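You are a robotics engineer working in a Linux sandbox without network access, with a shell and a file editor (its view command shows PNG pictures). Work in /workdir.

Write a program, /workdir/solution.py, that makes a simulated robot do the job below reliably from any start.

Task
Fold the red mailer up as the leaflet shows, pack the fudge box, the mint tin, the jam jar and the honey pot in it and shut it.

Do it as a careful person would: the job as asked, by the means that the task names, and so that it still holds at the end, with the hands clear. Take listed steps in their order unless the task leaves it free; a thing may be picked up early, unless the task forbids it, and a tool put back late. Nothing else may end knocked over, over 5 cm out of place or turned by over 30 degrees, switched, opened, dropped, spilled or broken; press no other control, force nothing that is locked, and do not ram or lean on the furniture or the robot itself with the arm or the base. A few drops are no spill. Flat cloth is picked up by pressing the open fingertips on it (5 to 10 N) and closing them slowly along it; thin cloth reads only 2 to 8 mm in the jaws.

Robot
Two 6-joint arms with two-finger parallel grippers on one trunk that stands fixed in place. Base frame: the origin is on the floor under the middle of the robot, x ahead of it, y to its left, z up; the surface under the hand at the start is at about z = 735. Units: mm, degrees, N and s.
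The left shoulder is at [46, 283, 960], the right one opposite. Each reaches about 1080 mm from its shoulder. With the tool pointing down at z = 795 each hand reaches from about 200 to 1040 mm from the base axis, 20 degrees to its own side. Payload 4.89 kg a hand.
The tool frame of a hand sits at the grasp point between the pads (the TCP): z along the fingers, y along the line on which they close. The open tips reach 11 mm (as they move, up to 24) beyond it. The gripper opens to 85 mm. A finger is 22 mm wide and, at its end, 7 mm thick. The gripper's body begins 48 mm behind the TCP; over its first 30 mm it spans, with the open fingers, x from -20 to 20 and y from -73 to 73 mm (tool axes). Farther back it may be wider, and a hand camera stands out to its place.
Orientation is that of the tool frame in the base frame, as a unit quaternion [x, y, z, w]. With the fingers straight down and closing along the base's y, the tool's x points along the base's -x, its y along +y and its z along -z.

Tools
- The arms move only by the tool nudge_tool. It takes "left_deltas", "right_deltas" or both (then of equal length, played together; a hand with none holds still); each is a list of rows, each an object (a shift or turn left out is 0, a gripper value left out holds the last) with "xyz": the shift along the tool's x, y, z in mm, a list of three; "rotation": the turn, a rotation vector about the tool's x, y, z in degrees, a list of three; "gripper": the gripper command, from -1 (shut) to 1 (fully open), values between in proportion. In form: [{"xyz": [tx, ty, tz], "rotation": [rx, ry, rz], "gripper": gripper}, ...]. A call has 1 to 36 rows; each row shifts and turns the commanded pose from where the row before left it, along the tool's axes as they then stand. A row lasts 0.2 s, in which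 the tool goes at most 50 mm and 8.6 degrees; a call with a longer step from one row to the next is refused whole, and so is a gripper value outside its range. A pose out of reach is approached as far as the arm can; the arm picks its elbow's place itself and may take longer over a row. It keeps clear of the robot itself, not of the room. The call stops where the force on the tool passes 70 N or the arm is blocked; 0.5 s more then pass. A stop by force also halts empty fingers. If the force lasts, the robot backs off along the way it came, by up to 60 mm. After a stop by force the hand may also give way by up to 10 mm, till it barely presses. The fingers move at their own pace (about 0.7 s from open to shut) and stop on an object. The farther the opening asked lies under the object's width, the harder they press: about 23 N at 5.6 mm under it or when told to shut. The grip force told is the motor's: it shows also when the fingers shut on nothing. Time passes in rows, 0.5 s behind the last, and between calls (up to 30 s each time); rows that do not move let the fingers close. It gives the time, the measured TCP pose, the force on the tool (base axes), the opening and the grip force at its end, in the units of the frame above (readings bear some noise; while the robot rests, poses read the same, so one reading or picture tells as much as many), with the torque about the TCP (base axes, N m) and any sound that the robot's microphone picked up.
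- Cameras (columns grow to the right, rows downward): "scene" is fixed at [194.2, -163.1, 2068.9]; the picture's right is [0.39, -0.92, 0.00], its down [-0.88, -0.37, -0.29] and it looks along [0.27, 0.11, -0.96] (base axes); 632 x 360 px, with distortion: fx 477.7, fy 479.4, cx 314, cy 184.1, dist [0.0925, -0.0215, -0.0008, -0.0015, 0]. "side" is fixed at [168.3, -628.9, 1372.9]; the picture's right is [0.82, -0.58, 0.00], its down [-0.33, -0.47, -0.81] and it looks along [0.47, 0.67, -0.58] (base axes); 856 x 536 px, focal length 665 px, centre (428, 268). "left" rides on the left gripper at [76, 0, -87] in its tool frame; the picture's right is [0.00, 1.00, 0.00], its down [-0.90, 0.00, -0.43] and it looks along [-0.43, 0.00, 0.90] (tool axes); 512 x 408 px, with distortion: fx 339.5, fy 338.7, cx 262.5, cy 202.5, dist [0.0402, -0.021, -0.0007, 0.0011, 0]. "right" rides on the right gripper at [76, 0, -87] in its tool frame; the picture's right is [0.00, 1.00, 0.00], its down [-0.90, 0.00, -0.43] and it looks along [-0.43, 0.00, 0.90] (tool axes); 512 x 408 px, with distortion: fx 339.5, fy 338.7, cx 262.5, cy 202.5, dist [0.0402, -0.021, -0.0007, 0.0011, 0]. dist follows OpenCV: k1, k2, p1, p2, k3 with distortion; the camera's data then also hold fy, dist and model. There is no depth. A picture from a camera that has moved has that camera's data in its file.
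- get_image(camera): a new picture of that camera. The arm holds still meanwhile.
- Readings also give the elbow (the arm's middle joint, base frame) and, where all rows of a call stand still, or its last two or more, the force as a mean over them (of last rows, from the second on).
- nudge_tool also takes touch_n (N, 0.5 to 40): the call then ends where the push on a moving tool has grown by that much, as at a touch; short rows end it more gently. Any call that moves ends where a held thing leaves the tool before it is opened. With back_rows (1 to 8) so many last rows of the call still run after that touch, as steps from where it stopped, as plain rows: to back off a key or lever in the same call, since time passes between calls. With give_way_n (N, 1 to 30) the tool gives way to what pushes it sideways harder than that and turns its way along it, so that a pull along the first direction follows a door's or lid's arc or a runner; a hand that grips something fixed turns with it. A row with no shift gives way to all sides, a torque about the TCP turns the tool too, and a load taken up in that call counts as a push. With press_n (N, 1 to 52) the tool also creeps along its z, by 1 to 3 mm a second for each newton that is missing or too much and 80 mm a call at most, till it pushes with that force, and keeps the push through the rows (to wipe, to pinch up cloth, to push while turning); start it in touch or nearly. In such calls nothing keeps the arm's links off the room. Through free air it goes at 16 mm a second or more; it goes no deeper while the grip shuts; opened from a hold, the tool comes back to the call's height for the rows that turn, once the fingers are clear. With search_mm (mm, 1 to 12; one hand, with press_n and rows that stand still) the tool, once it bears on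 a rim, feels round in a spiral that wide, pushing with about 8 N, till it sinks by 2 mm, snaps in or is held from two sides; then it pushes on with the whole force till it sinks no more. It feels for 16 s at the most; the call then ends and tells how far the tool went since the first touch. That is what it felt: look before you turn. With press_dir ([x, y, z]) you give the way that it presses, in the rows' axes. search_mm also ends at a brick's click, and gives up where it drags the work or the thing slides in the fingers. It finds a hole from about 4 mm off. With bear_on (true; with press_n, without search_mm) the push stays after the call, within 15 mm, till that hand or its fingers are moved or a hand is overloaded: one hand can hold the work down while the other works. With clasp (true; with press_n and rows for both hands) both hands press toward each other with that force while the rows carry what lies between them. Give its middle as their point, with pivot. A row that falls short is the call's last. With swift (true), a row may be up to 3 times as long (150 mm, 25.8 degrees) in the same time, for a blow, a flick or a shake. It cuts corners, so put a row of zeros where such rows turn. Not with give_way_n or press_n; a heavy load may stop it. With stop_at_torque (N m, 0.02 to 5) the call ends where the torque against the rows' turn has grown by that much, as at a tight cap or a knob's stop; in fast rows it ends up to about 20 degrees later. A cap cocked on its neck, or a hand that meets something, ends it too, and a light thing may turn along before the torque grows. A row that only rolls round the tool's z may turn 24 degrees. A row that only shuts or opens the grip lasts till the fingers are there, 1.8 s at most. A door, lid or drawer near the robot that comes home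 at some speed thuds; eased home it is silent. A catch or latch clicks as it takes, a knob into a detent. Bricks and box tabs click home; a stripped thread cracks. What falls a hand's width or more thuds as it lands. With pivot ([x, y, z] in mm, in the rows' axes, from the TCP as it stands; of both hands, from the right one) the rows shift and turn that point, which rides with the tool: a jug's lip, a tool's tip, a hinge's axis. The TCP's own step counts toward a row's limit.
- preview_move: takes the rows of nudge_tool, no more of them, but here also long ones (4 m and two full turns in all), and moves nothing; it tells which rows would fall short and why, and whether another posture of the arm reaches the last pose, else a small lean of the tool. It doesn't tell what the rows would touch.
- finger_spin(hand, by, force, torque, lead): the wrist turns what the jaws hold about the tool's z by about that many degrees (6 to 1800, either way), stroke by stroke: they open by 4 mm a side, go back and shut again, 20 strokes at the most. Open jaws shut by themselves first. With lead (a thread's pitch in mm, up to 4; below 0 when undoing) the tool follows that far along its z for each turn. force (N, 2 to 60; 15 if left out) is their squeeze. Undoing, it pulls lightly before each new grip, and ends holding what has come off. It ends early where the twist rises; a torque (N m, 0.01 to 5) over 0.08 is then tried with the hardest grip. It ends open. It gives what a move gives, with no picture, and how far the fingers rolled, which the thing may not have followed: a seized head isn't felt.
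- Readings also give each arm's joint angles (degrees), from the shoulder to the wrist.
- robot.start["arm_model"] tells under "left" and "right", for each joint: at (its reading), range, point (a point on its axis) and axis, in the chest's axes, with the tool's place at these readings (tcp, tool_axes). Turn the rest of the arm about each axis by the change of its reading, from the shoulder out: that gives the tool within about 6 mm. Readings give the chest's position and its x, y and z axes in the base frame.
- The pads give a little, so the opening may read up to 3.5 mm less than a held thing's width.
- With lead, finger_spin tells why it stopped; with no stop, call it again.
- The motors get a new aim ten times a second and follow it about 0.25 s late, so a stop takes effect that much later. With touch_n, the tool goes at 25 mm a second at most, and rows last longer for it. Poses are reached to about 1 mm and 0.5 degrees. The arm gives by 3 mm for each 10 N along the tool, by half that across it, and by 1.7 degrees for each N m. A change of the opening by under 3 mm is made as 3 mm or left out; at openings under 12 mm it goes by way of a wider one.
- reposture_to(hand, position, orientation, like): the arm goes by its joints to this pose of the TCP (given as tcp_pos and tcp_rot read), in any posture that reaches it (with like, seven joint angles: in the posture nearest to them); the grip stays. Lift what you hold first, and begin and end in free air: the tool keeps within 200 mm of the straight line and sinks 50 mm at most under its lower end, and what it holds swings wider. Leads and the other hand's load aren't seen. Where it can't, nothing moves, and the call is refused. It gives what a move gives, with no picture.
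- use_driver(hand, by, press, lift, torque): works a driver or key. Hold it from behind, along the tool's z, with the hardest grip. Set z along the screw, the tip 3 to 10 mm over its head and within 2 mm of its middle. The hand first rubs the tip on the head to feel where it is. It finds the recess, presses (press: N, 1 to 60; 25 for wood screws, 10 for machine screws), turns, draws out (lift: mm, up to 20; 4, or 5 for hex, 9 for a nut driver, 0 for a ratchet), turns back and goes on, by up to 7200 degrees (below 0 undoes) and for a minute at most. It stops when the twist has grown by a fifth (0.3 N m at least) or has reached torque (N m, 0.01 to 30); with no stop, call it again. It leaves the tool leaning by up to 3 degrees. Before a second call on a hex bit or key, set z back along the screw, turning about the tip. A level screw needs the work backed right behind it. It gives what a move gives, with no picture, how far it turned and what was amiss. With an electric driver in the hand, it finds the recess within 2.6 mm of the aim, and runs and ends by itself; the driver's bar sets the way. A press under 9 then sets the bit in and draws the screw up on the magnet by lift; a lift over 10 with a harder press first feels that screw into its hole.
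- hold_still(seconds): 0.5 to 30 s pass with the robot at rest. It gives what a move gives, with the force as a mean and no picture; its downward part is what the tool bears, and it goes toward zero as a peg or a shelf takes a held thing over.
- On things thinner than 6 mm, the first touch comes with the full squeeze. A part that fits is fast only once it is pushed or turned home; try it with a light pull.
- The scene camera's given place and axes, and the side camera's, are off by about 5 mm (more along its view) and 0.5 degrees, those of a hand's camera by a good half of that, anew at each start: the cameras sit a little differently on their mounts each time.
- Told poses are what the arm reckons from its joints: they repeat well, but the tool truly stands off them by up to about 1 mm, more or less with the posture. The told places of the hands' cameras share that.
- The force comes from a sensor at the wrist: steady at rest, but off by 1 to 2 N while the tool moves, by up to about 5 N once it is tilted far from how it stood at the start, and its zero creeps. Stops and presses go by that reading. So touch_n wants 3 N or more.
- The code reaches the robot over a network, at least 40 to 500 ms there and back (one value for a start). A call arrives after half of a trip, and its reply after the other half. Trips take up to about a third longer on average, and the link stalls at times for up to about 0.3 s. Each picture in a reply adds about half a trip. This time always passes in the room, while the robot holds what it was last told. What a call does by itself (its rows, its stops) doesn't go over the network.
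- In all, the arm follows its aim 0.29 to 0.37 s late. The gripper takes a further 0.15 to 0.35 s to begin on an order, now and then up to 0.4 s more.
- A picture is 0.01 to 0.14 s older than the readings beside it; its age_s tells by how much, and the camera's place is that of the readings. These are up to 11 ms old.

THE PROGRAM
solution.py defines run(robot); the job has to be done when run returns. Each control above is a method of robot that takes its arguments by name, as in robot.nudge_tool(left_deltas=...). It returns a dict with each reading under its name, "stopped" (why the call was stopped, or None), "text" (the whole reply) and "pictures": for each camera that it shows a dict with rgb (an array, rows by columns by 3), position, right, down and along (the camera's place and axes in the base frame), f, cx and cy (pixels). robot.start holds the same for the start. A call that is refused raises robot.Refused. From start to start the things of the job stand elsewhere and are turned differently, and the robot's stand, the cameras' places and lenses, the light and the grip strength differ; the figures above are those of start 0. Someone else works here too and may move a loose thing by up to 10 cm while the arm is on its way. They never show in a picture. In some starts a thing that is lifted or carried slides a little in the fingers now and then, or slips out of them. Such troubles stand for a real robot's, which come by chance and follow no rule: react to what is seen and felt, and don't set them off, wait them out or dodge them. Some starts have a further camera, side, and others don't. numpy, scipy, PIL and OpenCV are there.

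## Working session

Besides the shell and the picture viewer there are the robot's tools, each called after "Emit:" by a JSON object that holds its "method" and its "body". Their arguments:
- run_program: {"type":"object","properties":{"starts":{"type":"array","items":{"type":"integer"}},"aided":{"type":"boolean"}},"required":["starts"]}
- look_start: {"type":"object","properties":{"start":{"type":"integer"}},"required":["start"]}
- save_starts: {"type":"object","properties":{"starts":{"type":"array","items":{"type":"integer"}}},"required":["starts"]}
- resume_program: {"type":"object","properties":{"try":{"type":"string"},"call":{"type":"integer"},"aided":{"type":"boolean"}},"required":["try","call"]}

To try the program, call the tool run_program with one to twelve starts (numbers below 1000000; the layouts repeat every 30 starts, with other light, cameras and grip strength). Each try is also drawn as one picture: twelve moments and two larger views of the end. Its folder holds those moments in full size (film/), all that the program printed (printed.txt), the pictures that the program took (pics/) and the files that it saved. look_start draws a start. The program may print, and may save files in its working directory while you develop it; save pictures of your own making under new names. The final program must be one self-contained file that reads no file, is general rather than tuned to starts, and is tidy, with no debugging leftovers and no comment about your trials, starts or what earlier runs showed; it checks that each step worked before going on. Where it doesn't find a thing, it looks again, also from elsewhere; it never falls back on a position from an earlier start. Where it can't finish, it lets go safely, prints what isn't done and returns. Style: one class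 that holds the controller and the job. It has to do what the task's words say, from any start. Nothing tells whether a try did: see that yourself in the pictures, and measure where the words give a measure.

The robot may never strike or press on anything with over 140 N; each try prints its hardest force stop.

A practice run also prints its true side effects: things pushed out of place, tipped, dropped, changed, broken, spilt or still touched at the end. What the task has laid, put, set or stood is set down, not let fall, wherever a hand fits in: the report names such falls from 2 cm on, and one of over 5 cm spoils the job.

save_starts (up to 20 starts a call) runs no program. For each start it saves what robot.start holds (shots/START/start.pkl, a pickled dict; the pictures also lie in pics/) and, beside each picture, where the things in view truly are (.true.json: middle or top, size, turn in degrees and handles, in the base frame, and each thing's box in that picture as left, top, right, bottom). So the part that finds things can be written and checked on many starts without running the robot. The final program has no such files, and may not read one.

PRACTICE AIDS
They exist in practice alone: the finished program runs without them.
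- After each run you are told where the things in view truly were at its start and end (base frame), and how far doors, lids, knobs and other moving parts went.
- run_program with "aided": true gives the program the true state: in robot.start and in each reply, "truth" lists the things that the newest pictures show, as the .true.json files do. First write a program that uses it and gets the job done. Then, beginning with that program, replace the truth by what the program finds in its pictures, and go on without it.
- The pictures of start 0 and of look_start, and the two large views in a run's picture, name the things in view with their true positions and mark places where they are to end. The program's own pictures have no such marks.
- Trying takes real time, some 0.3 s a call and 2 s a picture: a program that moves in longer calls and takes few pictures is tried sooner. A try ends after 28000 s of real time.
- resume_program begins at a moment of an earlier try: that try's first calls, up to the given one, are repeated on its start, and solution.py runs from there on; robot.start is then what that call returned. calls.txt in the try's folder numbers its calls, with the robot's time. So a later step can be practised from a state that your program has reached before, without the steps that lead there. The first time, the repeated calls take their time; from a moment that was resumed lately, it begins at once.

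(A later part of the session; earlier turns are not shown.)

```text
truly, at the start (base frame, mm): red mailer middle [500.0, -107.0, 736.0], turned -62.0 degrees; fudge box middle [462.0, -394.0, 746.0], turned -15.0 degrees; red mailer inside top [503.0, -105.0, 738.0], turned -62.0 degrees; mint tin middle [647.0, -473.0, 747.0], turned -53.0 degrees; jam jar middle [480.0, 255.0, 753.0], turned -155.0 degrees; honey pot middle [672.0, 173.0, 753.0], turned 7.0 degrees; red mailer right inner wall middle [595.0, -282.0, 736.0], turned to 0.0 degrees (shut 90.0, open 0.0); red mailer right wall top middle [578.0, -252.0, 736.0], turned to 0.0 degrees (shut 90.0, open 0.0); red mailer right outer wall middle [562.0, -221.0, 736.0], turned to 0.0 degrees (shut 90.0, open 0.0); red mailer right front ear middle [478.0, -258.0, 736.0], turned to -0.0 degrees (shut 90.0, open 0.0); red mailer left lid wing middle [610.0, 79.0, 736.0], turned to 0.0 degrees (shut 90.0, open 0.0); red mailer right back ear middle [639.0, -171.0, 736.0], turned to 0.0 degrees (shut 90.0, open 0.0); red mailer tuck flap middle [739.0, 23.0, 736.0], turned to -0.0 degrees (shut 90.0, open 0.0); red mailer left back ear middle [522.0, 45.0, 736.0], turned to 0.0 degrees (shut 90.0, open 0.0); red mailer lid middle [662.0, -19.0, 736.0], turned to -0.0 degrees (shut 90.0, open 0.0); red mailer right lid wing middle [716.0, -116.0, 736.0], turned to 0.0 degrees (shut 90.0, open 0.0)
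truly, at the end (base frame, mm): red mailer middle [391.0, -161.0, 736.0], turned -79.0 degrees; fudge box middle [475.0, -423.0, 746.0], turned -90.0 degrees; red mailer inside top [395.0, -160.0, 738.0], turned -79.0 degrees; mint tin middle [647.0, -473.0, 747.0], turned -53.0 degrees; jam jar middle [478.0, 385.0, 753.0], turned -155.0 degrees; honey pot middle [688.0, 265.0, 753.0], turned 7.0 degrees; red mailer right inner wall middle [411.0, -264.0, 808.0], turned to 78.9 degrees (shut 90.0, open 0.0); red mailer right outer wall middle [413.0, -274.0, 763.0], turned to 57.5 degrees (shut 90.0, open 0.0); red mailer right back ear middle [443.0, -247.0, 767.0], turned to 89.5 degrees (shut 90.0, open 0.0); red mailer right wall top middle [417.0, -291.0, 793.0], turned to 20.8 degrees (shut 90.0, open 0.0); red mailer right front ear middle [375.0, -261.0, 767.0], turned to 89.6 degrees (shut 90.0, open 0.0); red mailer right lid wing middle [475.0, -256.0, 860.0], turned to 0.2 degrees (shut 90.0, open 0.0); red mailer back wall middle [451.0, -149.0, 768.0], turned to 89.5 degrees (shut 90.0, open 0.0); red mailer front wall middle [330.0, -173.0, 768.0], turned to 88.8 degrees (shut 90.0, open 0.0); red mailer left lid wing middle [432.0, -40.0, 860.0], turned to -1.5 degrees (shut 90.0, open 0.0); red mailer lid middle [453.0, -148.0, 859.0], turned to -1.1 degrees (shut 90.0, open 0.0)
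truly, parts that move: red mailer right inner wall turns from 90 (shut) to 0 (open) degrees: 0 at the start, -0.1 to 137.9 on the way, 78.9 at the end; red mailer right wall top turns from 90 (shut) to 0 (open) degrees: 0 at the start, -0.1 to 45 on the way, 20.8 at the end; red mailer right outer wall turns from 90 (shut) to 0 (open) degrees: 0 at the start, -0.1 to 90.5 on the way, 57.5 at the end; red mailer right front ear turns from 90 (shut) to 0 (open) degrees: -0 at the start, -33.1 to 169.5 on the way, 89.6 at the end; red mailer left lid wing turns from 90 (shut) to 0 (open) degrees: 0 at the start, -1.8 to 0.8 on the way, -1.5 at the end; red mailer right back ear turns from 90 (shut) to 0 (open) degrees: 0 at the start, -50.6 to 165.4 on the way, 89.5 at the end; red mailer tuck flap turns from 90 (shut) to 0 (open) degrees: -0 at the start, -23.9 to 129.1 on the way, 59.6 at the end; red mailer left back ear turns from 90 (shut) to 0 (open) degrees: 0 at the start, -50.6 to 164.1 on the way, 89.8 at the end

start 122: the program ran to its end; ended at 923 s after 383 calls; force stops 0; side effects: none; picture: runs/066_start122/film.png
truly, at the start (base frame, mm): red mailer middle [613.0, 68.0, 736.0], turned -81.0 degrees; fudge box middle [650.0, -288.0, 746.0], turned 8.0 degrees; red mailer inside top [617.0, 69.0, 738.0], turned -81.0 degrees; mint tin middle [505.0, -169.0, 747.0], turned -34.0 degrees; jam jar middle [618.0, 381.0, 753.0], turned 127.0 degrees; honey pot middle [487.0, 344.0, 753.0], turned 47.0 degrees; red mailer left inner wall middle [583.0, 265.0, 736.0], turned to 0.0 degrees (shut 90.0, open 0.0); red mailer left wall top middle [588.0, 231.0, 736.0], turned to 0.0 degrees (shut 90.0, open 0.0); red mailer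 right inner wall middle [644.0, -129.0, 736.0], turned to 0.0 degrees (shut 90.0, open 0.0); red mailer right wall top middle [639.0, -95.0, 736.0], turned to 0.0 degrees (shut 90.0, open 0.0); red mailer left outer wall middle [593.0, 197.0, 736.0], turned to 0.0 degrees (shut 90.0, open 0.0); red mailer right outer wall middle [634.0, -60.0, 736.0], turned to 0.0 degrees (shut 90.0, open 0.0); red mailer left back ear middle [685.0, 203.0, 736.0], turned to 0.0 degrees (shut 90.0, open 0.0); red mailer right front ear middle [542.0, -67.0, 736.0], turned to -0.0 degrees (shut 90.0, open 0.0); red mailer left front ear middle [504.0, 175.0, 736.0], turned to -0.0 degrees (shut 90.0, open 0.0); red mailer right back ear middle [723.0, -39.0, 736.0], turned to 0.0 degrees (shut 90.0, open 0.0)
truly, at the end (base frame, mm): red mailer middle [552.0, -40.0, 736.0], turned -86.0 degrees; fudge box middle [523.0, -58.0, 749.0], turned 94.0 degrees; red mailer inside top [556.0, -40.0, 738.0], turned -86.0 degrees; mint tin middle [579.0, -12.0, 750.0], turned 15.0 degrees; jam jar middle [587.0, -73.0, 756.0], turned 131.0 degrees; honey pot middle [526.0, 4.0, 756.0], turned 50.0 degrees; red mailer left wall top middle [545.0, 55.0, 799.0], turned to 91.1 degrees (shut 90.0, open 0.0); red mailer right wall top middle [559.0, -135.0, 800.0], turned to 84.4 degrees (shut 90.0, open 0.0); red mailer left outer wall middle [545.0, 58.0, 768.0], turned to 89.6 degrees (shut 90.0, open 0.0); red mailer left inner wall middle [546.0, 51.0, 768.0], turned to 88.2 degrees (shut 90.0, open 0.0); red mailer left back ear middle [579.0, 57.0, 766.0], turned to 89.6 degrees (shut 90.0, open 0.0); red mailer left lid wing middle [546.0, 46.0, 774.0], turned to 91.7 degrees (shut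 90.0, open 0.0); red mailer right outer wall middle [559.0, -138.0, 768.0], turned to 89.6 degrees (shut 90.0, open 0.0); red mailer left front ear middle [511.0, 52.0, 767.0], turned to 89.5 degrees (shut 90.0, open 0.0); red mailer right front ear middle [525.0, -137.0, 767.0], turned to 89.8 degrees (shut 90.0, open 0.0); red mailer right inner wall middle [559.0, -131.0, 769.0], turned to 94.9 degrees (shut 90.0, open 0.0)
truly, parts that move: red mailer left inner wall turns from 90 (shut) to 0 (open) degrees: 0 at the start, 0 to 134.5 on the way, 88.2 at the end; red mailer left wall top turns from 90 (shut) to 0 (open) degrees: 0 at the start, -0.6 to 93.9 on the way, 91.1 at the end; red mailer right inner wall turns from 90 (shut) to 0 (open) degrees: 0 at the start, -0.1 to 138.2 on the way, 94.9 at the end; red mailer right wall top turns from 90 (shut) to 0 (open) degrees: 0 at the start, 0 to 86.2 on the way, 84.4 at the end; red mailer left outer wall turns from 90 (shut) to 0 (open) degrees: 0 at the start, -2.4 to 90.7 on the way, 89.6 at the end; red mailer right outer wall turns from 90 (shut) to 0 (open) degrees: 0 at the start, -0.1 to 90.5 on the way, 89.6 at the end; red mailer left back ear turns from 90 (shut) to 0 (open) degrees: 0 at the start, -37.5 to 164.9 on the way, 89.6 at the end; red mailer right front ear turns from 90 (shut) to 0 (open) degrees: -0 at the start, -28.1 to 168.1 on the way, 89.8 at the end

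start 123: the program ran to its end; ended at 875 s after 398 calls; force stops 0; side effects: none; picture: runs/066_start123/film.png
truly, at the start (base frame, mm): red mailer middle [675.0, -59.0, 736.0], turned 0.0 degrees; fudge box middle [763.0, -297.0, 746.0], turned -153.0 degrees; red mailer inside top [675.0, -55.0, 738.0], turned 0.0 degrees; mint tin middle [708.0, -396.0, 747.0], turned 174.0 degrees; jam jar middle [535.0, 239.0, 753.0], turned 93.0 degrees; honey pot middle [701.0, 291.0, 753.0], turned -116.0 degrees; red mailer tuck flap middle [675.0, 213.0, 736.0], turned to -0.0 degrees (shut 90.0, open 0.0); red mailer lid middle [675.0, 125.0, 736.0], turned to -0.0 degrees (shut 90.0, open 0.0); red mailer left lid wing middle [565.0, 127.0, 736.0], turned to 0.0 degrees (shut 90.0, open 0.0); red mailer front wall middle [675.0, -152.0, 736.0], turned to 0.0 degrees (shut 90.0, open 0.0); red mailer left front ear middle [552.0, -150.0, 736.0], turned to -0.0 degrees (shut 90.0, open 0.0); red mailer right lid wing middle [786.0, 126.0, 736.0], turned to 0.0 degrees (shut 90.0, open 0.0); red mailer back wall middle [675.0, 34.0, 736.0], turned to -0.0 degrees (shut 90.0, open 0.0); red mailer left back ear middle [553.0, 33.0, 736.0], turned to 0.0 degrees (shut 90.0, open 0.0); red mailer right front ear middle [797.0, -151.0, 736.0], turned to -0.0 degrees (shut 90.0, open 0.0); red mailer left outer wall middle [545.0, -59.0, 736.0], turned to 0.0 degrees (shut 90.0, open 0.0)
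truly, at the end (base frame, mm): red mailer middle [551.0, -11.0, 736.0], turned -92.0 degrees; fudge box middle [523.0, -27.0, 749.0], turned -91.0 degrees; red mailer inside top [555.0, -11.0, 738.0], turned -92.0 degrees; mint tin middle [582.0, 14.0, 750.0], turned 171.0 degrees; jam jar middle [581.0, -47.0, 756.0], turned 95.0 degrees; honey pot middle [528.0, 35.0, 756.0], turned -119.0 degrees; red mailer left wall top middle [555.0, 85.0, 800.0], turned to 85.2 degrees (shut 90.0, open 0.0); red mailer right wall top middle [548.0, -106.0, 800.0], turned to 84.0 degrees (shut 90.0, open 0.0); red mailer left outer wall middle [555.0, 88.0, 768.0], turned to 89.6 degrees (shut 90.0, open 0.0); red mailer right outer wall middle [548.0, -109.0, 768.0], turned to 89.6 degrees (shut 90.0, open 0.0); red mailer left front ear middle [520.0, 86.0, 767.0], turned to 89.5 degrees (shut 90.0, open 0.0); red mailer left inner wall middle [554.0, 81.0, 769.0], turned to 94.1 degrees (shut 90.0, open 0.0); red mailer left lid wing middle [555.0, 75.0, 774.0], turned to 92.0 degrees (shut 90.0, open 0.0); red mailer right inner wall middle [548.0, -102.0, 769.0], turned to 95.3 degrees (shut 90.0, open 0.0); red mailer right front ear middle [514.0, -105.0, 767.0], turned to 89.5 degrees (shut 90.0, open 0.0); red mailer right lid wing middle [549.0, -96.0, 774.0], turned to 92.9 degrees (shut 90.0, open 0.0)
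truly, parts that move: red mailer tuck flap turns from 90 (shut) to 0 (open) degrees: -0 at the start, -23.3 to 111.2 on the way, 88.3 at the end; red mailer lid turns from 90 (shut) to 0 (open) degrees: -0 at the start, -18.7 to 91.3 on the way, 91.3 at the end; red mailer left lid wing turns from 90 (shut) to 0 (open) degrees: 0 at the start, -1.7 to 159.1 on the way, 92 at the end; red mailer front wall turns from 90 (shut) to 0 (open) degrees: 0 at the start, 0 to 148.8 on the way, 89.3 at the end; red mailer left front ear turns from 90 (shut) to 0 (open) degrees: -0 at the start, -29.1 to 169.7 on the way, 89.5 at the end; red mailer right lid wing turns from 90 (shut) to 0 (open) degrees: 0 at the start, 0 to 160.9 on the way, 92.9 at the end; red mailer back wall turns from 90 (shut) to 0 (open) degrees: -0 at the start, -0.1 to 152.1 on the way, 90.9 at the end; red mailer left back ear turns from 90 (shut) to 0 (open) degrees: 0 at the start, -42.3 to 164.6 on the way, 89.8 at the end

start 124: the program ran to its end; ended at 961 s after 363 calls; force stops 0; side effects: gift fudge was dropped, not set down; fudge box was let fall 8 cm into its place; picture: runs/066_start124/film.png
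truly, at the start (base frame, mm): red mailer middle [673.0, -16.0, 736.0], turned 59.0 degrees; fudge box middle [474.0, -446.0, 746.0], turned -54.0 degrees; red mailer inside top [670.0, -14.0, 738.0], turned 59.0 degrees; mint tin middle [690.0, -382.0, 747.0], turned 31.0 degrees; jam jar middle [433.0, 235.0, 753.0], turned -135.0 degrees; honey pot middle [533.0, 309.0, 753.0], turned -152.0 degrees; red mailer right back ear middle [656.0, 136.0, 736.0], turned to 0.0 degrees (shut 90.0, open 0.0); red mailer right lid wing middle [569.0, 173.0, 736.0], turned to 0.0 degrees (shut 90.0, open 0.0); red mailer right outer wall middle [739.0, 96.0, 736.0], turned to 0.0 degrees (shut 90.0, open 0.0); red mailer right wall top middle [757.0, 126.0, 736.0], turned to 0.0 degrees (shut 90.0, open 0.0); red mailer right inner wall middle [774.0, 155.0, 736.0], turned to 0.0 degrees (shut 90.0, open 0.0); red mailer back wall middle [593.0, 31.0, 736.0], turned to -0.0 degrees (shut 90.0, open 0.0); red mailer lid middle [514.0, 77.0, 736.0], turned to -0.0 degrees (shut 90.0, open 0.0); red mailer right front ear middle [814.0, 43.0, 736.0], turned to -0.0 degrees (shut 90.0, open 0.0); red mailer tuck flap middle [439.0, 122.0, 736.0], turned to -0.0 degrees (shut 90.0, open 0.0); red mailer front wall middle [753.0, -63.0, 736.0], turned to 0.0 degrees (shut 90.0, open 0.0)
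truly, at the end (base frame, mm): red mailer middle [520.0, -20.0, 736.0], turned -90.0 degrees; fudge box middle [506.0, -37.0, 749.0], turned -90.0 degrees; red mailer inside top [524.0, -20.0, 738.0], turned -90.0 degrees; mint tin middle [549.0, 6.0, 750.0], turned 30.0 degrees; jam jar middle [549.0, -55.0, 756.0], turned -135.0 degrees; honey pot middle [495.0, 25.0, 756.0], turned -153.0 degrees; red mailer left wall top middle [520.0, 75.0, 799.0], turned to 90.6 degrees (shut 90.0, open 0.0); red mailer right wall top middle [521.0, -116.0, 800.0], turned to 86.4 degrees (shut 90.0, open 0.0); red mailer left outer wall middle [520.0, 78.0, 768.0], turned to 89.6 degrees (shut 90.0, open 0.0); red mailer left front ear middle [485.0, 74.0, 767.0], turned to 89.5 degrees (shut 90.0, open 0.0); red mailer right outer wall middle [521.0, -119.0, 768.0], turned to 89.6 degrees (shut 90.0, open 0.0); red mailer left inner wall middle [520.0, 71.0, 768.0], turned to 88.8 degrees (shut 90.0, open 0.0); red mailer left lid wing middle [520.0, 66.0, 774.0], turned to 92.2 degrees (shut 90.0, open 0.0); red mailer right front ear middle [487.0, -116.0, 767.0], turned to 89.8 degrees (shut 90.0, open 0.0); red mailer left back ear middle [553.0, 75.0, 766.0], turned to 89.6 degrees (shut 90.0, open 0.0); red mailer right inner wall middle [521.0, -112.0, 769.0], turned to 93.0 degrees (shut 90.0, open 0.0)
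truly, parts that move: red mailer right back ear turns from 90 (shut) to 0 (open) degrees: 0 at the start, -51.2 to 163.9 on the way, 89.6 at the end; red mailer right lid wing turns from 90 (shut) to 0 (open) degrees: 0 at the start, 0 to 159.1 on the way, 92.7 at the end; red mailer right outer wall turns from 90 (shut) to 0 (open) degrees: 0 at the start, 0 to 90.5 on the way, 89.6 at the end; red mailer right wall top turns from 90 (shut) to 0 (open) degrees: 0 at the start, 0 to 88.6 on the way, 86.4 at the end; red mailer right inner wall turns from 90 (shut) to 0 (open) degrees: 0 at the start, 0 to 138.1 on the way, 93 at the end; red mailer back wall turns from 90 (shut) to 0 (open) degrees: -0 at the start, -0.1 to 154.6 on the way, 91 at the end; red mailer lid turns from 90 (shut) to 0 (open) degrees: -0 at the start, -18.5 to 91.2 on the way, 91.2 at the end; red mailer right front ear turns from 90 (shut) to 0 (open) degrees: -0 at the start, -36.6 to 171.6 on the way, 89.8 at the end

start 126: the program ran to its end; ended at 809 s after 350 calls; force stops 0; side effects: gift tea was dropped, not set down; mint tin was let fall 7 cm into its place; picture: runs/066_start126/film.png
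truly, at the start (base frame, mm): red mailer middle [542.0, 92.0, 736.0], turned -78.0 degrees; fudge box middle [472.0, -282.0, 746.0], turned -122.0 degrees; red mailer inside top [546.0, 93.0, 738.0], turned -78.0 degrees; mint tin middle [700.0, -342.0, 747.0], turned -56.0 degrees; jam jar middle [788.0, 281.0, 753.0], turned 140.0 degrees; honey pot middle [697.0, 393.0, 753.0], turned 59.0 degrees; red mailer left inner wall middle [499.0, 287.0, 736.0], turned to 0.0 degrees (shut 90.0, open 0.0); red mailer left wall top middle [507.0, 253.0, 736.0], turned to 0.0 degrees (shut 90.0, open 0.0); red mailer left outer wall middle [514.0, 219.0, 736.0], turned to 0.0 degrees (shut 90.0, open 0.0); red mailer left back ear middle [605.0, 231.0, 736.0], turned to 0.0 degrees (shut 90.0, open 0.0); red mailer left lid wing middle [699.0, 239.0, 736.0], turned to 0.0 degrees (shut 90.0, open 0.0); red mailer left front ear middle [426.0, 192.0, 736.0], turned to -0.0 degrees (shut 90.0, open 0.0); red mailer right inner wall middle [584.0, -103.0, 736.0], turned to 0.0 degrees (shut 90.0, open 0.0); red mailer right wall top middle [577.0, -69.0, 736.0], turned to 0.0 degrees (shut 90.0, open 0.0); red mailer back wall middle [633.0, 112.0, 736.0], turned to -0.0 degrees (shut 90.0, open 0.0); red mailer right back ear middle [658.0, -8.0, 736.0], turned to 0.0 degrees (shut 90.0, open 0.0)
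truly, at the end (base frame, mm): red mailer middle [496.0, -1.0, 736.0], turned -93.0 degrees; fudge box middle [469.0, -14.0, 749.0], turned -93.0 degrees; red mailer inside top [500.0, -2.0, 738.0], turned -93.0 degrees; mint tin middle [483.0, 62.0, 750.0], turned 60.0 degrees; jam jar middle [523.0, -37.0, 756.0], turned 137.0 degrees; honey pot middle [528.0, 43.0, 756.0], turned 56.0 degrees; red mailer right wall top middle [491.0, -97.0, 800.0], turned to 84.9 degrees (shut 90.0, open 0.0); red mailer left wall top middle [501.0, 94.0, 799.0], turned to 90.9 degrees (shut 90.0, open 0.0); red mailer right outer wall middle [491.0, -100.0, 768.0], turned to 89.6 degrees (shut 90.0, open 0.0); red mailer left outer wall middle [502.0, 97.0, 768.0], turned to 89.6 degrees (shut 90.0, open 0.0); red mailer right inner wall middle [491.0, -93.0, 769.0], turned to 94.4 degrees (shut 90.0, open 0.0); red mailer left front ear middle [467.0, 95.0, 767.0], turned to 89.5 degrees (shut 90.0, open 0.0); red mailer right front ear middle [457.0, -95.0, 767.0], turned to 89.5 degrees (shut 90.0, open 0.0); red mailer right back ear middle [525.0, -98.0, 766.0], turned to 89.6 degrees (shut 90.0, open 0.0); red mailer right lid wing middle [492.0, -87.0, 774.0], turned to 93.1 degrees (shut 90.0, open 0.0); red mailer left lid wing middle [501.0, 86.0, 774.0], turned to 89.0 degrees (shut 90.0, open 0.0)
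truly, parts that move: red mailer left inner wall turns from 90 (shut) to 0 (open) degrees: 0 at the start, 0 to 139.7 on the way, 88.4 at the end; red mailer left wall top turns from 90 (shut) to 0 (open) degrees: 0 at the start, -0.6 to 93.6 on the way, 90.9 at the end; red mailer left outer wall turns from 90 (shut) to 0 (open) degrees: 0 at the start, -2.3 to 90.5 on the way, 89.6 at the end; red mailer left back ear turns from 90 (shut) to 0 (open) degrees: 0 at the start, -49.8 to 164 on the way, 89.7 at the end; red mailer left lid wing turns from 90 (shut) to 0 (open) degrees: 0 at the start, -1.8 to 157.8 on the way, 89 at the end; red mailer left front ear turns from 90 (shut) to 0 (open) degrees: -0 at the start, -31.1 to 169.4 on the way, 89.5 at the end; red mailer right inner wall turns from 90 (shut) to 0 (open) degrees: 0 at the start, -0.1 to 138.6 on the way, 94.4 at the end; red mailer right wall top turns from 90 (shut) to 0 (open) degrees: 0 at the start, 0 to 86.8 on the way, 84.9 at the end

start 129: the program ran to its end; ended at 885 s after 353 calls; force stops 0; side effects: jam jar was let fall 5 cm into its place; picture: runs/066_start129/film.png
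truly, at the start (base frame, mm): red mailer middle [649.0, 21.0, 736.0], turned -42.0 degrees; fudge box middle [500.0, -192.0, 746.0], turned -137.0 degrees; red mailer inside top [652.0, 24.0, 738.0], turned -42.0 degrees; mint tin middle [599.0, -370.0, 747.0], turned 137.0 degrees; jam jar middle [594.0, 328.0, 753.0], turned -130.0 degrees; honey pot middle [632.0, 414.0, 753.0], turned -123.0 degrees; red mailer front wall middle [588.0, -48.0, 736.0], turned to 0.0 degrees (shut 90.0, open 0.0); red mailer right front ear middle [680.0, -129.0, 736.0], turned to -0.0 degrees (shut 90.0, open 0.0); red mailer left front ear middle [497.0, 34.0, 736.0], turned to -0.0 degrees (shut 90.0, open 0.0); red mailer right outer wall middle [746.0, -65.0, 736.0], turned to 0.0 degrees (shut 90.0, open 0.0); red mailer left back ear middle [619.0, 171.0, 736.0], turned to 0.0 degrees (shut 90.0, open 0.0); red mailer right wall top middle [773.0, -88.0, 736.0], turned to 0.0 degrees (shut 90.0, open 0.0); red mailer left lid wing middle [690.0, 233.0, 736.0], turned to 0.0 degrees (shut 90.0, open 0.0); red mailer left inner wall middle [500.0, 153.0, 736.0], turned to 0.0 degrees (shut 90.0, open 0.0); red mailer right inner wall middle [798.0, -111.0, 736.0], turned to 0.0 degrees (shut 90.0, open 0.0); red mailer left wall top middle [526.0, 131.0, 736.0], turned to 0.0 degrees (shut 90.0, open 0.0)
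truly, at the end (base frame, mm): red mailer middle [545.0, -20.0, 736.0], turned -92.0 degrees; fudge box middle [516.0, -36.0, 749.0], turned -92.0 degrees; red mailer inside top [549.0, -20.0, 738.0], turned -92.0 degrees; mint tin middle [574.0, 5.0, 750.0], turned 134.0 degrees; jam jar middle [573.0, -59.0, 756.0], turned -174.0 degrees; honey pot middle [522.0, 26.0, 756.0], turned -126.0 degrees; red mailer left wall top middle [548.0, 76.0, 800.0], turned to 85.6 degrees (shut 90.0, open 0.0); red mailer right wall top middle [541.0, -115.0, 800.0], turned to 85.5 degrees (shut 90.0, open 0.0); red mailer left outer wall middle [548.0, 79.0, 768.0], turned to 89.6 degrees (shut 90.0, open 0.0); red mailer right outer wall middle [541.0, -118.0, 768.0], turned to 89.6 degrees (shut 90.0, open 0.0); red mailer left front ear middle [514.0, 77.0, 767.0], turned to 89.5 degrees (shut 90.0, open 0.0); red mailer left inner wall middle [548.0, 72.0, 769.0], turned to 93.8 degrees (shut 90.0, open 0.0); red mailer left lid wing middle [548.0, 66.0, 774.0], turned to 92.5 degrees (shut 90.0, open 0.0); red mailer right inner wall middle [541.0, -111.0, 769.0], turned to 93.9 degrees (shut 90.0, open 0.0); red mailer right front ear middle [507.0, -113.0, 767.0], turned to 90.0 degrees (shut 90.0, open 0.0); red mailer right lid wing middle [542.0, -105.0, 774.0], turned to 92.7 degrees (shut 90.0, open 0.0)
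truly, parts that move: red mailer front wall turns from 90 (shut) to 0 (open) degrees: 0 at the start, 0 to 151.3 on the way, 89.3 at the end; red mailer right front ear turns from 90 (shut) to 0 (open) degrees: -0 at the start, -38.9 to 169.5 on the way, 90 at the end; red mailer left front ear turns from 90 (shut) to 0 (open) degrees: -0 at the start, -38.9 to 168 on the way, 89.5 at the end; red mailer right outer wall turns from 90 (shut) to 0 (open) degrees: 0 at the start, 0 to 90.5 on the way, 89.6 at the end; red mailer left back ear turns from 90 (shut) to 0 (open) degrees: 0 at the start, -43.9 to 166 on the way, 90 at the end; red mailer right wall top turns from 90 (shut) to 0 (open) degrees: 0 at the start, 0 to 87.3 on the way, 85.5 at the end; red mailer left lid wing turns from 90 (shut) to 0 (open) degrees: 0 at the start, -1.7 to 159 on the way, 92.5 at the end; red mailer left inner wall turns from 90 (shut) to 0 (open) degrees: 0 at the start, 0 to 139.2 on the way, 93.8 at the end

start 130: the program ran to its end; ended at 833 s after 362 calls; force stops 0; side effects: honey pot was let fall 2 cm into its place; picture: runs/066_start130/film.png
truly, at the start (base frame, mm): red mailer middle [665.0, 45.0, 736.0], turned -160.0 degrees; fudge box middle [634.0, -293.0, 746.0], turned -12.0 degrees; red mailer inside top [667.0, 41.0, 738.0], turned -160.0 degrees; mint tin middle [516.0, -197.0, 747.0], turned 176.0 degrees; jam jar middle [507.0, 243.0, 753.0], turned -13.0 degrees; honey pot middle [616.0, 383.0, 753.0], turned 109.0 degrees; red mailer front wall middle [634.0, 132.0, 736.0], turned to 0.0 degrees (shut 90.0, open 0.0); red mailer left front ear middle [749.0, 173.0, 736.0], turned to -0.0 degrees (shut 90.0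, open 0.0); red mailer right back ear middle [582.0, -83.0, 736.0], turned to 0.0 degrees (shut 90.0, open 0.0); red mailer right lid wing middle [625.0, -167.0, 736.0], turned to 0.0 degrees (shut 90.0, open 0.0); red mailer right inner wall middle [478.0, -23.0, 736.0], turned to 0.0 degrees (shut 90.0, open 0.0); red mailer right wall top middle [510.0, -11.0, 736.0], turned to 0.0 degrees (shut 90.0, open 0.0); red mailer right outer wall middle [543.0, 1.0, 736.0], turned to 0.0 degrees (shut 90.0, open 0.0); red mailer right front ear middle [519.0, 89.0, 736.0], turned to -0.0 degrees (shut 90.0, open 0.0); red mailer left outer wall middle [787.0, 90.0, 736.0], turned to 0.0 degrees (shut 90.0, open 0.0); red mailer lid middle [729.0, -128.0, 736.0], turned to -0.0 degrees (shut 90.0, open 0.0)
truly, at the end (base frame, mm): red mailer middle [557.0, -22.0, 736.0], turned -91.0 degrees; fudge box middle [532.0, -36.0, 749.0], turned -91.0 degrees; red mailer inside top [561.0, -22.0, 738.0], turned -91.0 degrees; mint tin middle [585.0, 4.0, 750.0], turned -154.0 degrees; jam jar middle [587.0, -57.0, 756.0], turned -42.0 degrees; honey pot middle [531.0, 20.0, 756.0], turned 114.0 degrees; red mailer left wall top middle [558.0, 73.0, 800.0], turned to 87.8 degrees (shut 90.0, open 0.0); red mailer right wall top middle [556.0, -117.0, 800.0], turned to 84.9 degrees (shut 90.0, open 0.0); red mailer left outer wall middle [558.0, 77.0, 768.0], turned to 89.6 degrees (shut 90.0, open 0.0); red mailer right outer wall middle [556.0, -121.0, 768.0], turned to 89.6 degrees (shut 90.0, open 0.0); red mailer left front ear middle [524.0, 74.0, 767.0], turned to 89.5 degrees (shut 90.0, open 0.0); red mailer left inner wall middle [558.0, 69.0, 769.0], turned to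 91.6 degrees (shut 90.0, open 0.0); red mailer right front ear middle [521.0, -117.0, 767.0], turned to 89.6 degrees (shut 90.0, open 0.0); red mailer left lid wing middle [558.0, 64.0, 774.0], turned to 92.6 degrees (shut 90.0, open 0.0); red mailer right inner wall middle [556.0, -113.0, 769.0], turned to 94.4 degrees (shut 90.0, open 0.0); red mailer right lid wing middle [556.0, -108.0, 774.0], turned to 93.4 degrees (shut 90.0, open 0.0)
truly, parts that move: red mailer front wall turns from 90 (shut) to 0 (open) degrees: 0 at the start, 0 to 154 on the way, 89.2 at the end; red mailer left front ear turns from 90 (shut) to 0 (open) degrees: -0 at the start, -48.4 to 167.3 on the way, 89.5 at the end; red mailer right back ear turns from 90 (shut) to 0 (open) degrees: 0 at the start, -39.5 to 164.8 on the way, 89.6 at the end; red mailer right lid wing turns from 90 (shut) to 0 (open) degrees: 0 at the start, 0 to 161.8 on the way, 93.4 at the end; red mailer right inner wall turns from 90 (shut) to 0 (open) degrees: 0 at the start, 0 to 139 on the way, 94.4 at the end; red mailer right wall top turns from 90 (shut) to 0 (open) degrees: 0 at the start, 0 to 86.9 on the way, 84.9 at the end; red mailer right outer wall turns from 90 (shut) to 0 (open) degrees: 0 at the start, 0 to 90.5 on the way, 89.6 at the end; red mailer right front ear turns from 90 (shut) to 0 (open) degrees: -0 at the start, -48.4 to 167.8 on the way, 89.6 at the end

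start 132: the program ran to its end; ended at 977 s after 384 calls; force stops 0; side effects: gift tea was dropped, not set down; mint tin was let fall 7 cm into its place; picture: runs/066_start132/film.png
truly, at the start (base frame, mm): red mailer middle [547.0, -91.0, 736.0], turned -13.0 degrees; fudge box middle [580.0, -454.0, 746.0], turned -105.0 degrees; red mailer inside top [548.0, -87.0, 738.0], turned -13.0 degrees; mint tin middle [729.0, -276.0, 747.0], turned -95.0 degrees; jam jar middle [701.0, 260.0, 753.0], turned -151.0 degrees; honey pot middle [554.0, 241.0, 753.0], turned 88.0 degrees; red mailer tuck flap middle [606.0, 174.0, 736.0], turned to -0.0 degrees (shut 90.0, open 0.0); red mailer right front ear middle [646.0, -207.0, 736.0], turned to -0.0 degrees (shut 90.0, open 0.0); red mailer front wall middle [527.0, -182.0, 736.0], turned to 0.0 degrees (shut 90.0, open 0.0); red mailer right lid wing middle [695.0, 66.0, 736.0], turned to 0.0 degrees (shut 90.0, open 0.0); red mailer lid middle [587.0, 89.0, 736.0], turned to -0.0 degrees (shut 90.0, open 0.0); red mailer right outer wall middle [674.0, -120.0, 736.0], turned to 0.0 degrees (shut 90.0, open 0.0); red mailer right wall top middle [708.0, -127.0, 736.0], turned to 0.0 degrees (shut 90.0, open 0.0); red mailer right inner wall middle [741.0, -135.0, 736.0], turned to 0.0 degrees (shut 90.0, open 0.0); red mailer left front ear middle [407.0, -154.0, 736.0], turned to -0.0 degrees (shut 90.0, open 0.0); red mailer left lid wing middle [479.0, 114.0, 736.0], turned to 0.0 degrees (shut 90.0, open 0.0)
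truly, at the end (base frame, mm): red mailer middle [514.0, -19.0, 736.0], turned -101.0 degrees; fudge box middle [484.0, -29.0, 749.0], turned -101.0 degrees; red mailer inside top [518.0, -20.0, 738.0], turned -101.0 degrees; mint tin middle [550.0, 1.0, 750.0], turned -114.0 degrees; jam jar middle [537.0, -59.0, 756.0], turned -156.0 degrees; honey pot middle [501.0, 30.0, 756.0], turned 77.0 degrees; red mailer right wall top middle [496.0, -113.0, 800.0], turned to 82.4 degrees (shut 90.0, open 0.0); red mailer left wall top middle [532.0, 74.0, 799.0], turned to 91.3 degrees (shut 90.0, open 0.0); red mailer right outer wall middle [496.0, -116.0, 768.0], turned to 89.6 degrees (shut 90.0, open 0.0); red mailer right back ear middle [529.0, -119.0, 766.0], turned to 90.0 degrees (shut 90.0, open 0.0); red mailer right inner wall middle [497.0, -109.0, 769.0], turned to 96.8 degrees (shut 90.0, open 0.0); red mailer left front ear middle [499.0, 81.0, 767.0], turned to 89.5 degrees (shut 90.0, open 0.0); red mailer right lid wing middle [498.0, -103.0, 774.0], turned to 93.4 degrees (shut 90.0, open 0.0); red mailer left outer wall middle [533.0, 77.0, 768.0], turned to 89.6 degrees (shut 90.0, open 0.0); red mailer right front ear middle [463.0, -106.0, 767.0], turned to 90.0 degrees (shut 90.0, open 0.0); red mailer left inner wall middle [532.0, 70.0, 768.0], turned to 88.0 degrees (shut 90.0, open 0.0)
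truly, parts that move: red mailer tuck flap turns from 90 (shut) to 0 (open) degrees: -0 at the start, -23.7 to 111.7 on the way, 88.5 at the end; red mailer right front ear turns from 90 (shut) to 0 (open) degrees: -0 at the start, -35.1 to 168.7 on the way, 90 at the end; red mailer front wall turns from 90 (shut) to 0 (open) degrees: 0 at the start, -1.2 to 150.3 on the way, 89.3 at the end; red mailer right lid wing turns from 90 (shut) to 0 (open) degrees: 0 at the start, 0 to 160.8 on the way, 93.4 at the end; red mailer lid turns from 90 (shut) to 0 (open) degrees: -0 at the start, -19.4 to 91.1 on the way, 91.1 at the end; red mailer right outer wall turns from 90 (shut) to 0 (open) degrees: 0 at the start, 0 to 90.5 on the way, 89.6 at the end; red mailer right wall top turns from 90 (shut) to 0 (open) degrees: 0 at the start, 0 to 84.6 on the way, 82.4 at the end; red mailer right inner wall turns from 90 (shut) to 0 (open) degrees: 0 at the start, 0 to 138.9 on the way, 96.8 at the end

start 133: the program ran to its end; ended at 842 s after 365 calls; force stops 0; side effects: none; picture: runs/066_start133/film.png
truly, at the start (base frame, mm): red mailer middle [646.0, 82.0, 736.0], turned -174.0 degrees; fudge box middle [471.0, -294.0, 746.0], turned -168.0 degrees; red mailer inside top [647.0, 78.0, 738.0], turned -174.0 degrees; mint tin middle [457.0, -109.0, 747.0], turned -150.0 degrees; jam jar middle [727.0, 452.0, 753.0], turned -99.0 degrees; honey pot middle [529.0, 441.0, 753.0], turned -14.0 degrees; red mailer right front ear middle [515.0, 160.0, 736.0], turned to -0.0 degrees (shut 90.0, open 0.0); red mailer right lid wing middle [557.0, -114.0, 736.0], turned to 0.0 degrees (shut 90.0, open 0.0); red mailer front wall middle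 [636.0, 174.0, 736.0], turned to 0.0 degrees (shut 90.0, open 0.0); red mailer tuck flap middle [676.0, -189.0, 736.0], turned to -0.0 degrees (shut 90.0, open 0.0); red mailer right back ear middle [535.0, -23.0, 736.0], turned to 0.0 degrees (shut 90.0, open 0.0); red mailer lid middle [666.0, -102.0, 736.0], turned to -0.0 degrees (shut 90.0, open 0.0); red mailer right outer wall middle [517.0, 68.0, 736.0], turned to 0.0 degrees (shut 90.0, open 0.0); red mailer back wall middle [656.0, -11.0, 736.0], turned to -0.0 degrees (shut 90.0, open 0.0); red mailer right wall top middle [482.0, 64.0, 736.0], turned to 0.0 degrees (shut 90.0, open 0.0); red mailer left front ear middle [758.0, 186.0, 736.0], turned to -0.0 degrees (shut 90.0, open 0.0)
truly, at the end (base frame, mm): red mailer middle [510.0, -1.0, 736.0], turned -92.0 degrees; fudge box middle [484.0, -16.0, 749.0], turned -92.0 degrees; red mailer inside top [514.0, -1.0, 738.0], turned -92.0 degrees; mint tin middle [539.0, 23.0, 750.0], turned -153.0 degrees; jam jar middle [537.0, -36.0, 756.0], turned -101.0 degrees; honey pot middle [485.0, 46.0, 756.0], turned -14.0 degrees; red mailer left wall top middle [512.0, 94.0, 799.0], turned to 91.7 degrees (shut 90.0, open 0.0); red mailer right wall top middle [507.0, -96.0, 800.0], turned to 85.2 degrees (shut 90.0, open 0.0); red mailer left outer wall middle [513.0, 97.0, 768.0], turned to 89.6 degrees (shut 90.0, open 0.0); red mailer left front ear middle [478.0, 95.0, 767.0], turned to 89.5 degrees (shut 90.0, open 0.0); red mailer left lid wing middle [512.0, 85.0, 775.0], turned to 92.3 degrees (shut 90.0, open 0.0); red mailer left inner wall middle [512.0, 90.0, 768.0], turned to 87.7 degrees (shut 90.0, open 0.0); red mailer right outer wall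 middle [506.0, -100.0, 768.0], turned to 89.6 degrees (shut 90.0, open 0.0); red mailer left back ear middle [546.0, 93.0, 766.0], turned to 89.6 degrees (shut 90.0, open 0.0); red mailer right front ear middle [472.0, -95.0, 767.0], turned to 90.0 degrees (shut 90.0, open 0.0); red mailer right inner wall middle [507.0, -93.0, 769.0], turned to 94.1 degrees (shut 90.0, open 0.0)
truly, parts that move: red mailer right front ear turns from 90 (shut) to 0 (open) degrees: -0 at the start, -34.2 to 168.4 on the way, 90 at the end; red mailer right lid wing turns from 90 (shut) to 0 (open) degrees: 0 at the start, 0 to 161 on the way, 93.1 at the end; red mailer front wall turns from 90 (shut) to 0 (open) degrees: 0 at the start, 0 to 150.1 on the way, 89.2 at the end; red mailer tuck flap turns from 90 (shut) to 0 (open) degrees: -0 at the start, -23.9 to 111.6 on the way, 90 at the end; red mailer right back ear turns from 90 (shut) to 0 (open) degrees: 0 at the start, -41.6 to 165.8 on the way, 90 at the end; red mailer lid turns from 90 (shut) to 0 (open) degrees: -0 at the start, -20.2 to 89.6 on the way, 89.6 at the end; red mailer right outer wall turns from 90 (shut) to 0 (open) degrees: 0 at the start, 0 to 90.5 on the way, 89.6 at the end; red mailer back wall turns from 90 (shut) to 0 (open) degrees: -0 at the start, -0.1 to 151.9 on the way, 90.6 at the end
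```

```bash
cd /workdir && cp dev/final_064.py solution.py; for s in 145 143 120 121; do echo "## $s"; grep -v '^-----\|picked\|table' runs/066_start$s/mylog.txt | cut -c1-250 | tail -n +2; done
```

```text
## 145
== t114 c66 blank box[ 425.5  -87.1 -103.7] err[-0.5 -0.1  0.3] tilt0 [248 236]/[248 237] 
== t130 c75 blank box[430.8 -66.5 -90.6] err[-0.2 -0.5  0.4] tilt0 [239 237]/[239 238] 
== t213 c105 inspect:fold_back_wall box[429.3 -66.5 -90.9] err[-0.7 -0.5  0.1] tilt0 [221 227]/[225 228] BW=89 TUCK=4/4 rBE=-20/-20 lBE=-20/-20
== t232 c114 inspect:pull_to_edge box[405.4 -66.7 -90.5] err[-0.6  0.3  0.5] tilt0 [231 230]/[234 233] BW=85 TUCK=3/4 rBE=-20/-20 lBE=-20/-20
== t250 c123 inspect:pull_to_edge box[396.6 -67.3 -90.2] err[-0.4 -0.3 -0.2] tilt0 [232 232]/[234 235] BW=84 TUCK=3/4 rBE=-20/-20 lBE=-20/-20
== t302 c146 inspect:fold_front_wall box[405.9 -66.3 -88.4] err[-0.1 -0.3  0.6] tilt0 [227 221]/[233 226] FW=88 BW=83 TUCK=3/4 rFE=-15/-15 rBE=-20/-20 lFE=-16/-15 lBE=-20/-20
== t317 c153 inspect:push_back box[507.2 -63.3 -88. ] err[-0.8 -0.3 -0. ] tilt0 [225 220]/[231 223] FW=88 BW=78 TUCK=3/4 rFE=-15/-15 rBE=-20/-20 lFE=-16/-15 lBE=-19/-20
== t364 c169 inspect:fold_ears box[507.3 -63.  -88. ] err[-0.7 -0.  -0. ] tilt0 [228 228]/[236 231] FW=81 BW=85 TUCK=4/4 rFE=95/93 rBE=94/95 lFE=-16/-15 lBE=-19/-20
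== t421 c188 inspect:fold_ears box[509.2 -63.3 -88.9] err[-0.8 -0.3  0.1] tilt0 [231 229]/[242 241] FW=88 BW=85 TUCK=3/4 rFE=94/93 rBE=94/95 lFE=93/94 lBE=94/95
== t507 c225 inspect:fold_side box[507.2 -64.1 -90.4] err[ 0.2 -0.1 -0.4] tilt0 [201 176]/[215 187] FW=88 BW=92 TUCK=5/4 rFE=93/93 rBE=94 lFE=92/90 lBE=94/90 lO=89/90 lT=90/86 lI=89/93
== t591 c262 inspect:fold_side box[494.6 -73.1 -93.4] err[-0.4 -0.1  0.6] tilt0 [163 184]/[175 198] FW=89 BW=89 TUCK=4/4 rFE=85/90 rBE=94/90 rO=89/90 rT=90/93 rI=89/87 lFE=86 lBE=94 lO=89 lT=91/85 lI=89
   injected drop fudge box 0
>> The fudge box slipped out of the fingers.
   t618 c276 inside 0 [494.6 -73.1 -93.4] [('fudg', [389.0, 139.0, 11.0], 0), ('mint', [397.0, 18.0, 12.0], 0), ('jam ', [-414.0, 17.0, 18.0], 0), ('hone', [-402.0, -107.0, 18.0], 0)]
   t645 c291 inside 3519 [494.6 -73.1 -93.4] [('fudg', [16.0, -26.0, 14.0], 0), ('mint', [397.0, 18.0, 12.0], 0), ('jam ', [-414.0, 17.0, 18.0], 0), ('hone', [-402.0, -107.0, 18.0], 0)]
   t676 c306 inside 5673 [494.6 -73.1 -93.4] [('fudg', [16.0, -26.0, 14.0], 0), ('mint', [-25.0, 29.0, 15.0], 0), ('jam ', [-414.0, 17.0, 18.0], 0), ('hone', [-402.0, -107.0, 18.0], 0)]
   t703 c321 inside 6702 [494.6 -73.1 -93.4] [('fudg', [16.0, -26.0, 14.0], 0), ('mint', [-26.0, 29.0, 15.0], 0), ('jam ', [34.0, 32.0, 21.0], 0), ('hone', [-402.0, -107.0, 18.0], 0)]
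   t734 c336 inside 8247 [494.6 -73.1 -93.4] [('fudg', [16.0, -26.0, 14.0], 0), ('mint', [-26.0, 29.0, 15.0], 0), ('jam ', [34.0, 32.0, 21.0], 0), ('hone', [-45.0, -21.0, 21.0], 0)]
== t736 c339 inspect:shut box[494.7 -73.2 -93.5] err[-0.3 -0.2  0.5] tilt0 [175 211]/[195 227] FW=89 BW=89 TUCK=4/4 rFE=84 rBE=94 rO=89/90 rT=91/93 rI=89 lFE=85/90 lBE=94 lO=89/90 lT=95/85 lI=91/95
== t768 c350 inspect:fold_wing box[494.7 -73.7 -93.6] err[-0.3  0.3  0.4] tilt0 [178 210]/[197 230] FW=89 BW=88 TUCK=3/4 rW=91/92 rFE=85 rBE=93 rO=89/90 rT=92/93 rI=89/87 lFE=85 lBE=93 lO=89/90 lT=95/84 lI=91/95
== t800 c362 inspect:fold_wing box[495.1 -72.7 -93.6] err[-0.9 -0.7  0.4] tilt0 [204 197]/[214 229] FW=90 BW=88 TUCK=3/4 rW=92/92 rFE=86 rBE=93 rO=89/90 rT=94/92 rI=91 lW=92/93 lFE=85/90 lBE=93 lO=88/90 lT=96/84 lI=91/95
   stop: crease_tuck shut_lid stopped in row 12 (right hand): the held thing left the tool; the commanded pose is now the measured one
== t871 c386 inspect:shut_lid box[500.1 -66.8 -93.4] err[-0.9  0.2  0.6] tilt0 [193 167]/[206 211] FW=97 BW=91 LID=54 TUCK=48 rW=93/92 rFE=90 rBE=84 rO=90/90 rT=96/90 rI=93/89 lW=95/93 lFE=92/90 lBE=93/90 lO=91/90 lT=96/84 lI=91/96
== t938 c409 inspect:shut_lid box[ 557.6  -68.1 -101.9] err[-1.4 -0.1  0.1] tilt0 [203 188]/[245 227] FW=92 BW=88 LID=17 TUCK=118 rW=87/92 rFE=90/90 rBE=80/90 rO=88/90 rT=95/89 rI=92/91 lW=92/93 lFE=92/90 lBE=93 lO=90/90 lT=97/84 lI=92
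== t1005 c431 inspect:shut_lid box[ 583.4  -67.7 -107.5] err[-0.6 -0.7 -0.5] tilt0 [220 216]/[244 230] FW=89 BW=91 LID=54 TUCK=51 rW=98/92 rFE=82/90 rBE=83/90 rO=92/90 rT=96/86 rI=92/93 lW=95/93 lFE=92/90 lBE=94 lO=92/90 lT=97/83 lI=92
>> Stopped: the card did not stay folded. Not done: shutting the lid.
real 1369 robot 1014
## 143
== t134 c79 blank box[ 611.9  -37.5 -102.2] err[-0.1  0.5 -0.2] tilt0 [245 239]/[245 239] 
== t151 c88 blank box[611.4 -51.9 -93.2] err[ 0.4  0.1 -0.2] tilt0 [239 238]/[241 238] 
== t167 c97 blank box[625.9 -52.6 -89. ] err[-0.1  0.4 -0. ] tilt0 [235 238]/[235 239] 
!! c100 fold_back_wall > lift_lid > raise_edge
>> Backing off: a hand fell short of its aim
== t192 c106 inspect:fold_back_wall box[626.4 -43.9 -88.5] err[ 0.4  0.1 -0.5] tilt0 [227 237]/[228 237] TUCK=3
!! c109 fold_back_wall > lift_lid > raise_edge
>> Backing off: a hand fell short of its aim
== t221 c115 inspect:fold_back_wall box[626.1 -35.1 -88. ] err[ 0.1  0.9 -0. ] tilt0 [229 236]/[229 237] TUCK=2
!! c118 fold_back_wall > lift_lid > raise_edge
>> Backing off: a hand fell short of its aim
== t250 c124 inspect:fold_back_wall box[625.8 -26.5 -87.5] err[-0.2  0.5  0.5] tilt0 [229 239]/[229 239] TUCK=2
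>> Stopped: the card did not stay folded. Not done: folding up the back and front walls; folding the ears in; rolling the side walls; packing the treats; shutting the lid.
real 451 robot 261
## 120
== t126 c66 blank box[536.2 -25.7 -54.5] err[-0.8  0.3  0.5] tilt0 [220 250]/[220 250] 
== t150 c79 blank box[493.3 -14.2 -87.9] err[-0.7 -0.2  0.1] tilt0 [236 246]/[236 247] 
== t168 c88 blank box[484.6 -15.5 -90.4] err[-0.4  0.5 -0.4] tilt0 [238 241]/[238 241] 
== t256 c117 inspect:fold_back_wall box[484.3 -15.7 -90.5] err[-0.7  0.3  0.5] tilt0 [223 220]/[225 222] BW=91 TUCK=4/4 rBE=-23/-22 lBE=-22/-22
== t314 c140 inspect:fold_front_wall box[493.5 -15.1 -88.8] err[-0.5 -0.1  0.2] tilt0 [222 220]/[231 227] FW=88 BW=88 TUCK=4/4 rFE=-15/-15 rBE=-23/-22 lFE=-15/-15 lBE=-22/-22
== t367 c157 inspect:fold_ears box[493.9 -15.4 -88.8] err[-0.1 -0.4  0.2] tilt0 [223 224]/[238 229] FW=81 BW=85 TUCK=3/4 rFE=95/95 rBE=94/96 lFE=-15/-15 lBE=-22/-22
== t425 c176 inspect:fold_ears box[495.9 -16.  -89.7] err[-0.1 -0.   0.3] tilt0 [220 233]/[235 242] FW=89 BW=85 TUCK=4/4 rFE=93/95 rBE=95/96 lFE=95/95 lBE=94/96
!! c199 fold_side > g
>> Backing off: injected before seat_tabs
== t502 c205 inspect:fold_side box[475.6 102.7 -96. ] err[-0.4  0.7 -0. ] tilt0 [211 168]/[238 188] FW=88/88 BW=88 TUCK=4/4 rFE=92 rBE=94 lFE=95/90 lBE=94/89 lO=49/48 lT=42/14 lI=79/79
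!! c223 fold_side > g > seat_tabs
>> Backing off: stopped in row 5 (left hand): the force on the tool passed its limit at 76 N (the readings are from after the stop); the commanded pose is now the measured one
== t565 c229 inspect:fold_side box[458.   93.5 -93.4] err[-0.   0.5 -0.4] tilt0 [199 188]/[215 207] FW=89 BW=91 TUCK=5/5 rFE=91/95 rBE=94/95 lFE=95/89 lBE=94 lO=49/52 lT=28/15 lI=77/79
!! c259 fold_side > g > seat_tabs
>> Backing off: the tabs did not click
== t680 c265 inspect:fold_side box[436.5  96.7 -92.6] err[-0.5 -0.3  0.4] tilt0 [203 193]/[226 215] FW=89 BW=89 TUCK=3/5 rFE=90 rBE=94/95 lFE=96/89 lBE=94/89 lO=49/52 lT=26/14 lI=85/79
>> Stopped: the card did not stay folded. Not done: rolling the side walls; packing the treats; shutting the lid.
real 1082 robot 691
## 121
== t116 c66 blank box[ 500.  -106.4  -61.7] err[0.  0.6 0.3] tilt0 [218 251]/[218 251] 
== t136 c75 blank box[433.9 -16.6 -88.3] err[-0.1  0.4 -0.3] tilt0 [237 238]/[237 238] 
== t215 c104 inspect:fold_back_wall box[433.3 -16.3 -88.6] err[ 0.3 -0.3 -0.6] tilt0 [227 216]/[230 219] BW=90 TUCK=4/4 rBE=-23/-22 lBE=-23/-22
== t269 c127 inspect:fold_front_wall box[443.2 -15.1 -86.6] err[ 0.2 -0.1 -0.6] tilt0 [226 206]/[238 212] FW=88 BW=88 TUCK=4/4 rFE=-14/-14 rBE=-23/-22 lFE=-14/-14 lBE=-23/-22
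== t283 c134 inspect:push_back box[514.6 -11.  -86.6] err[ 0.6  0.  -0.6] tilt0 [227 213]/[233 219] FW=88 BW=82 TUCK=3/4 rFE=-14/-14 rBE=-23/-22 lFE=-14/-14 lBE=-22/-22
== t332 c151 inspect:fold_ears box[514.9 -11.2 -86.6] err[-0.1 -0.2 -0.6] tilt0 [230 218]/[239 225] FW=79 BW=86 TUCK=3/4 rFE=96/95 rBE=94/96 lFE=-14/-14 lBE=-23/-22
== t389 c170 inspect:fold_ears box[516.7 -11.7 -87.1] err[ 0.7  0.3 -0.1] tilt0 [227 226]/[241 239] FW=88 BW=84 TUCK=4/4 rFE=94/95 rBE=95/96 lFE=94/95 lBE=102/95
== t477 c208 inspect:fold_side box[516.4 -13.6 -87.7] err[ 0.4 -0.6 -0.7] tilt0 [213 169]/[225 175] FW=88 BW=91 TUCK=4/4 rFE=94/95 rBE=96 lFE=94/90 lBE=102/90 lO=89/90 lT=91/91 lI=89/88
!! c230 fold_side > g
>> Backing off: injected before seat_tabs
== t546 c236 inspect:fold_side box[ 416.5 -121.2  -88.5] err[-1.5 96.8  1.5] tilt0 [155 111]/[275 247] FW=89 BW=88/90 TUCK=5/4 rFE=93 rBE=97 rO=50 rT=-12 rI=77/77 lFE=94 lBE=103/90 lO=90/90 lT=91/91 lI=89/89
!! joints right [-10.   11.    0.  152.4 173.5  58.   -8.4]
!! joints right [ 17.1  34.4   0.  154.  224.8 100.6  11.4]
!! joints right [ 17.6  34.9   0.  153.8 224.9 102.   11. ]
!! joints right [ 17.5  34.9   0.  153.8 224.9 101.9  10.9]
!! joints right [ 16.2  34.6   0.  154.5 225.1 100.5  10.2]
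!! c254 fold_side > g > seat_tabs
>> Backing off: a hand fell short of its aim
!! joints right [ 20.   28.9   0.  156.9 220.5 103.2  12.9]
== t602 c260 inspect:fold_side box[ 391.7 -159.3  -78.5] err[ 0.7  0.7 -0.5] tilt0 [160 210]/[209 274] FW=89 BW=89 TUCK=22/60 rFE=94/98 rBE=98/87 rO=47/43 rT=-20/21 rI=66/77 lFE=86 lBE=103 lO=89 lT=95/90 lI=91
!! c274 fold_side > g > seat_tabs
>> Backing off: a hand fell short of its aim
!! look fell short ['side_views', 'inspect']
== t645 c280 inspect:fold_side box[ 392.1 -163.5  -78.7] err[ 1.1 -0.5  0.3] tilt0 [17 88]/[ 39 125] FW=89/89 BW=88/90 TUCK=22 rFE=95/90 rBE=98/90 rO=102/59 rT=94/21 rI=91/78 lFE=83 lBE=102 lO=89 lT=95/90 lI=91
>> Stopped: the card did not stay folded. Not done: rolling the side walls; packing the treats; shutting the lid.
real 1031 robot 655
```

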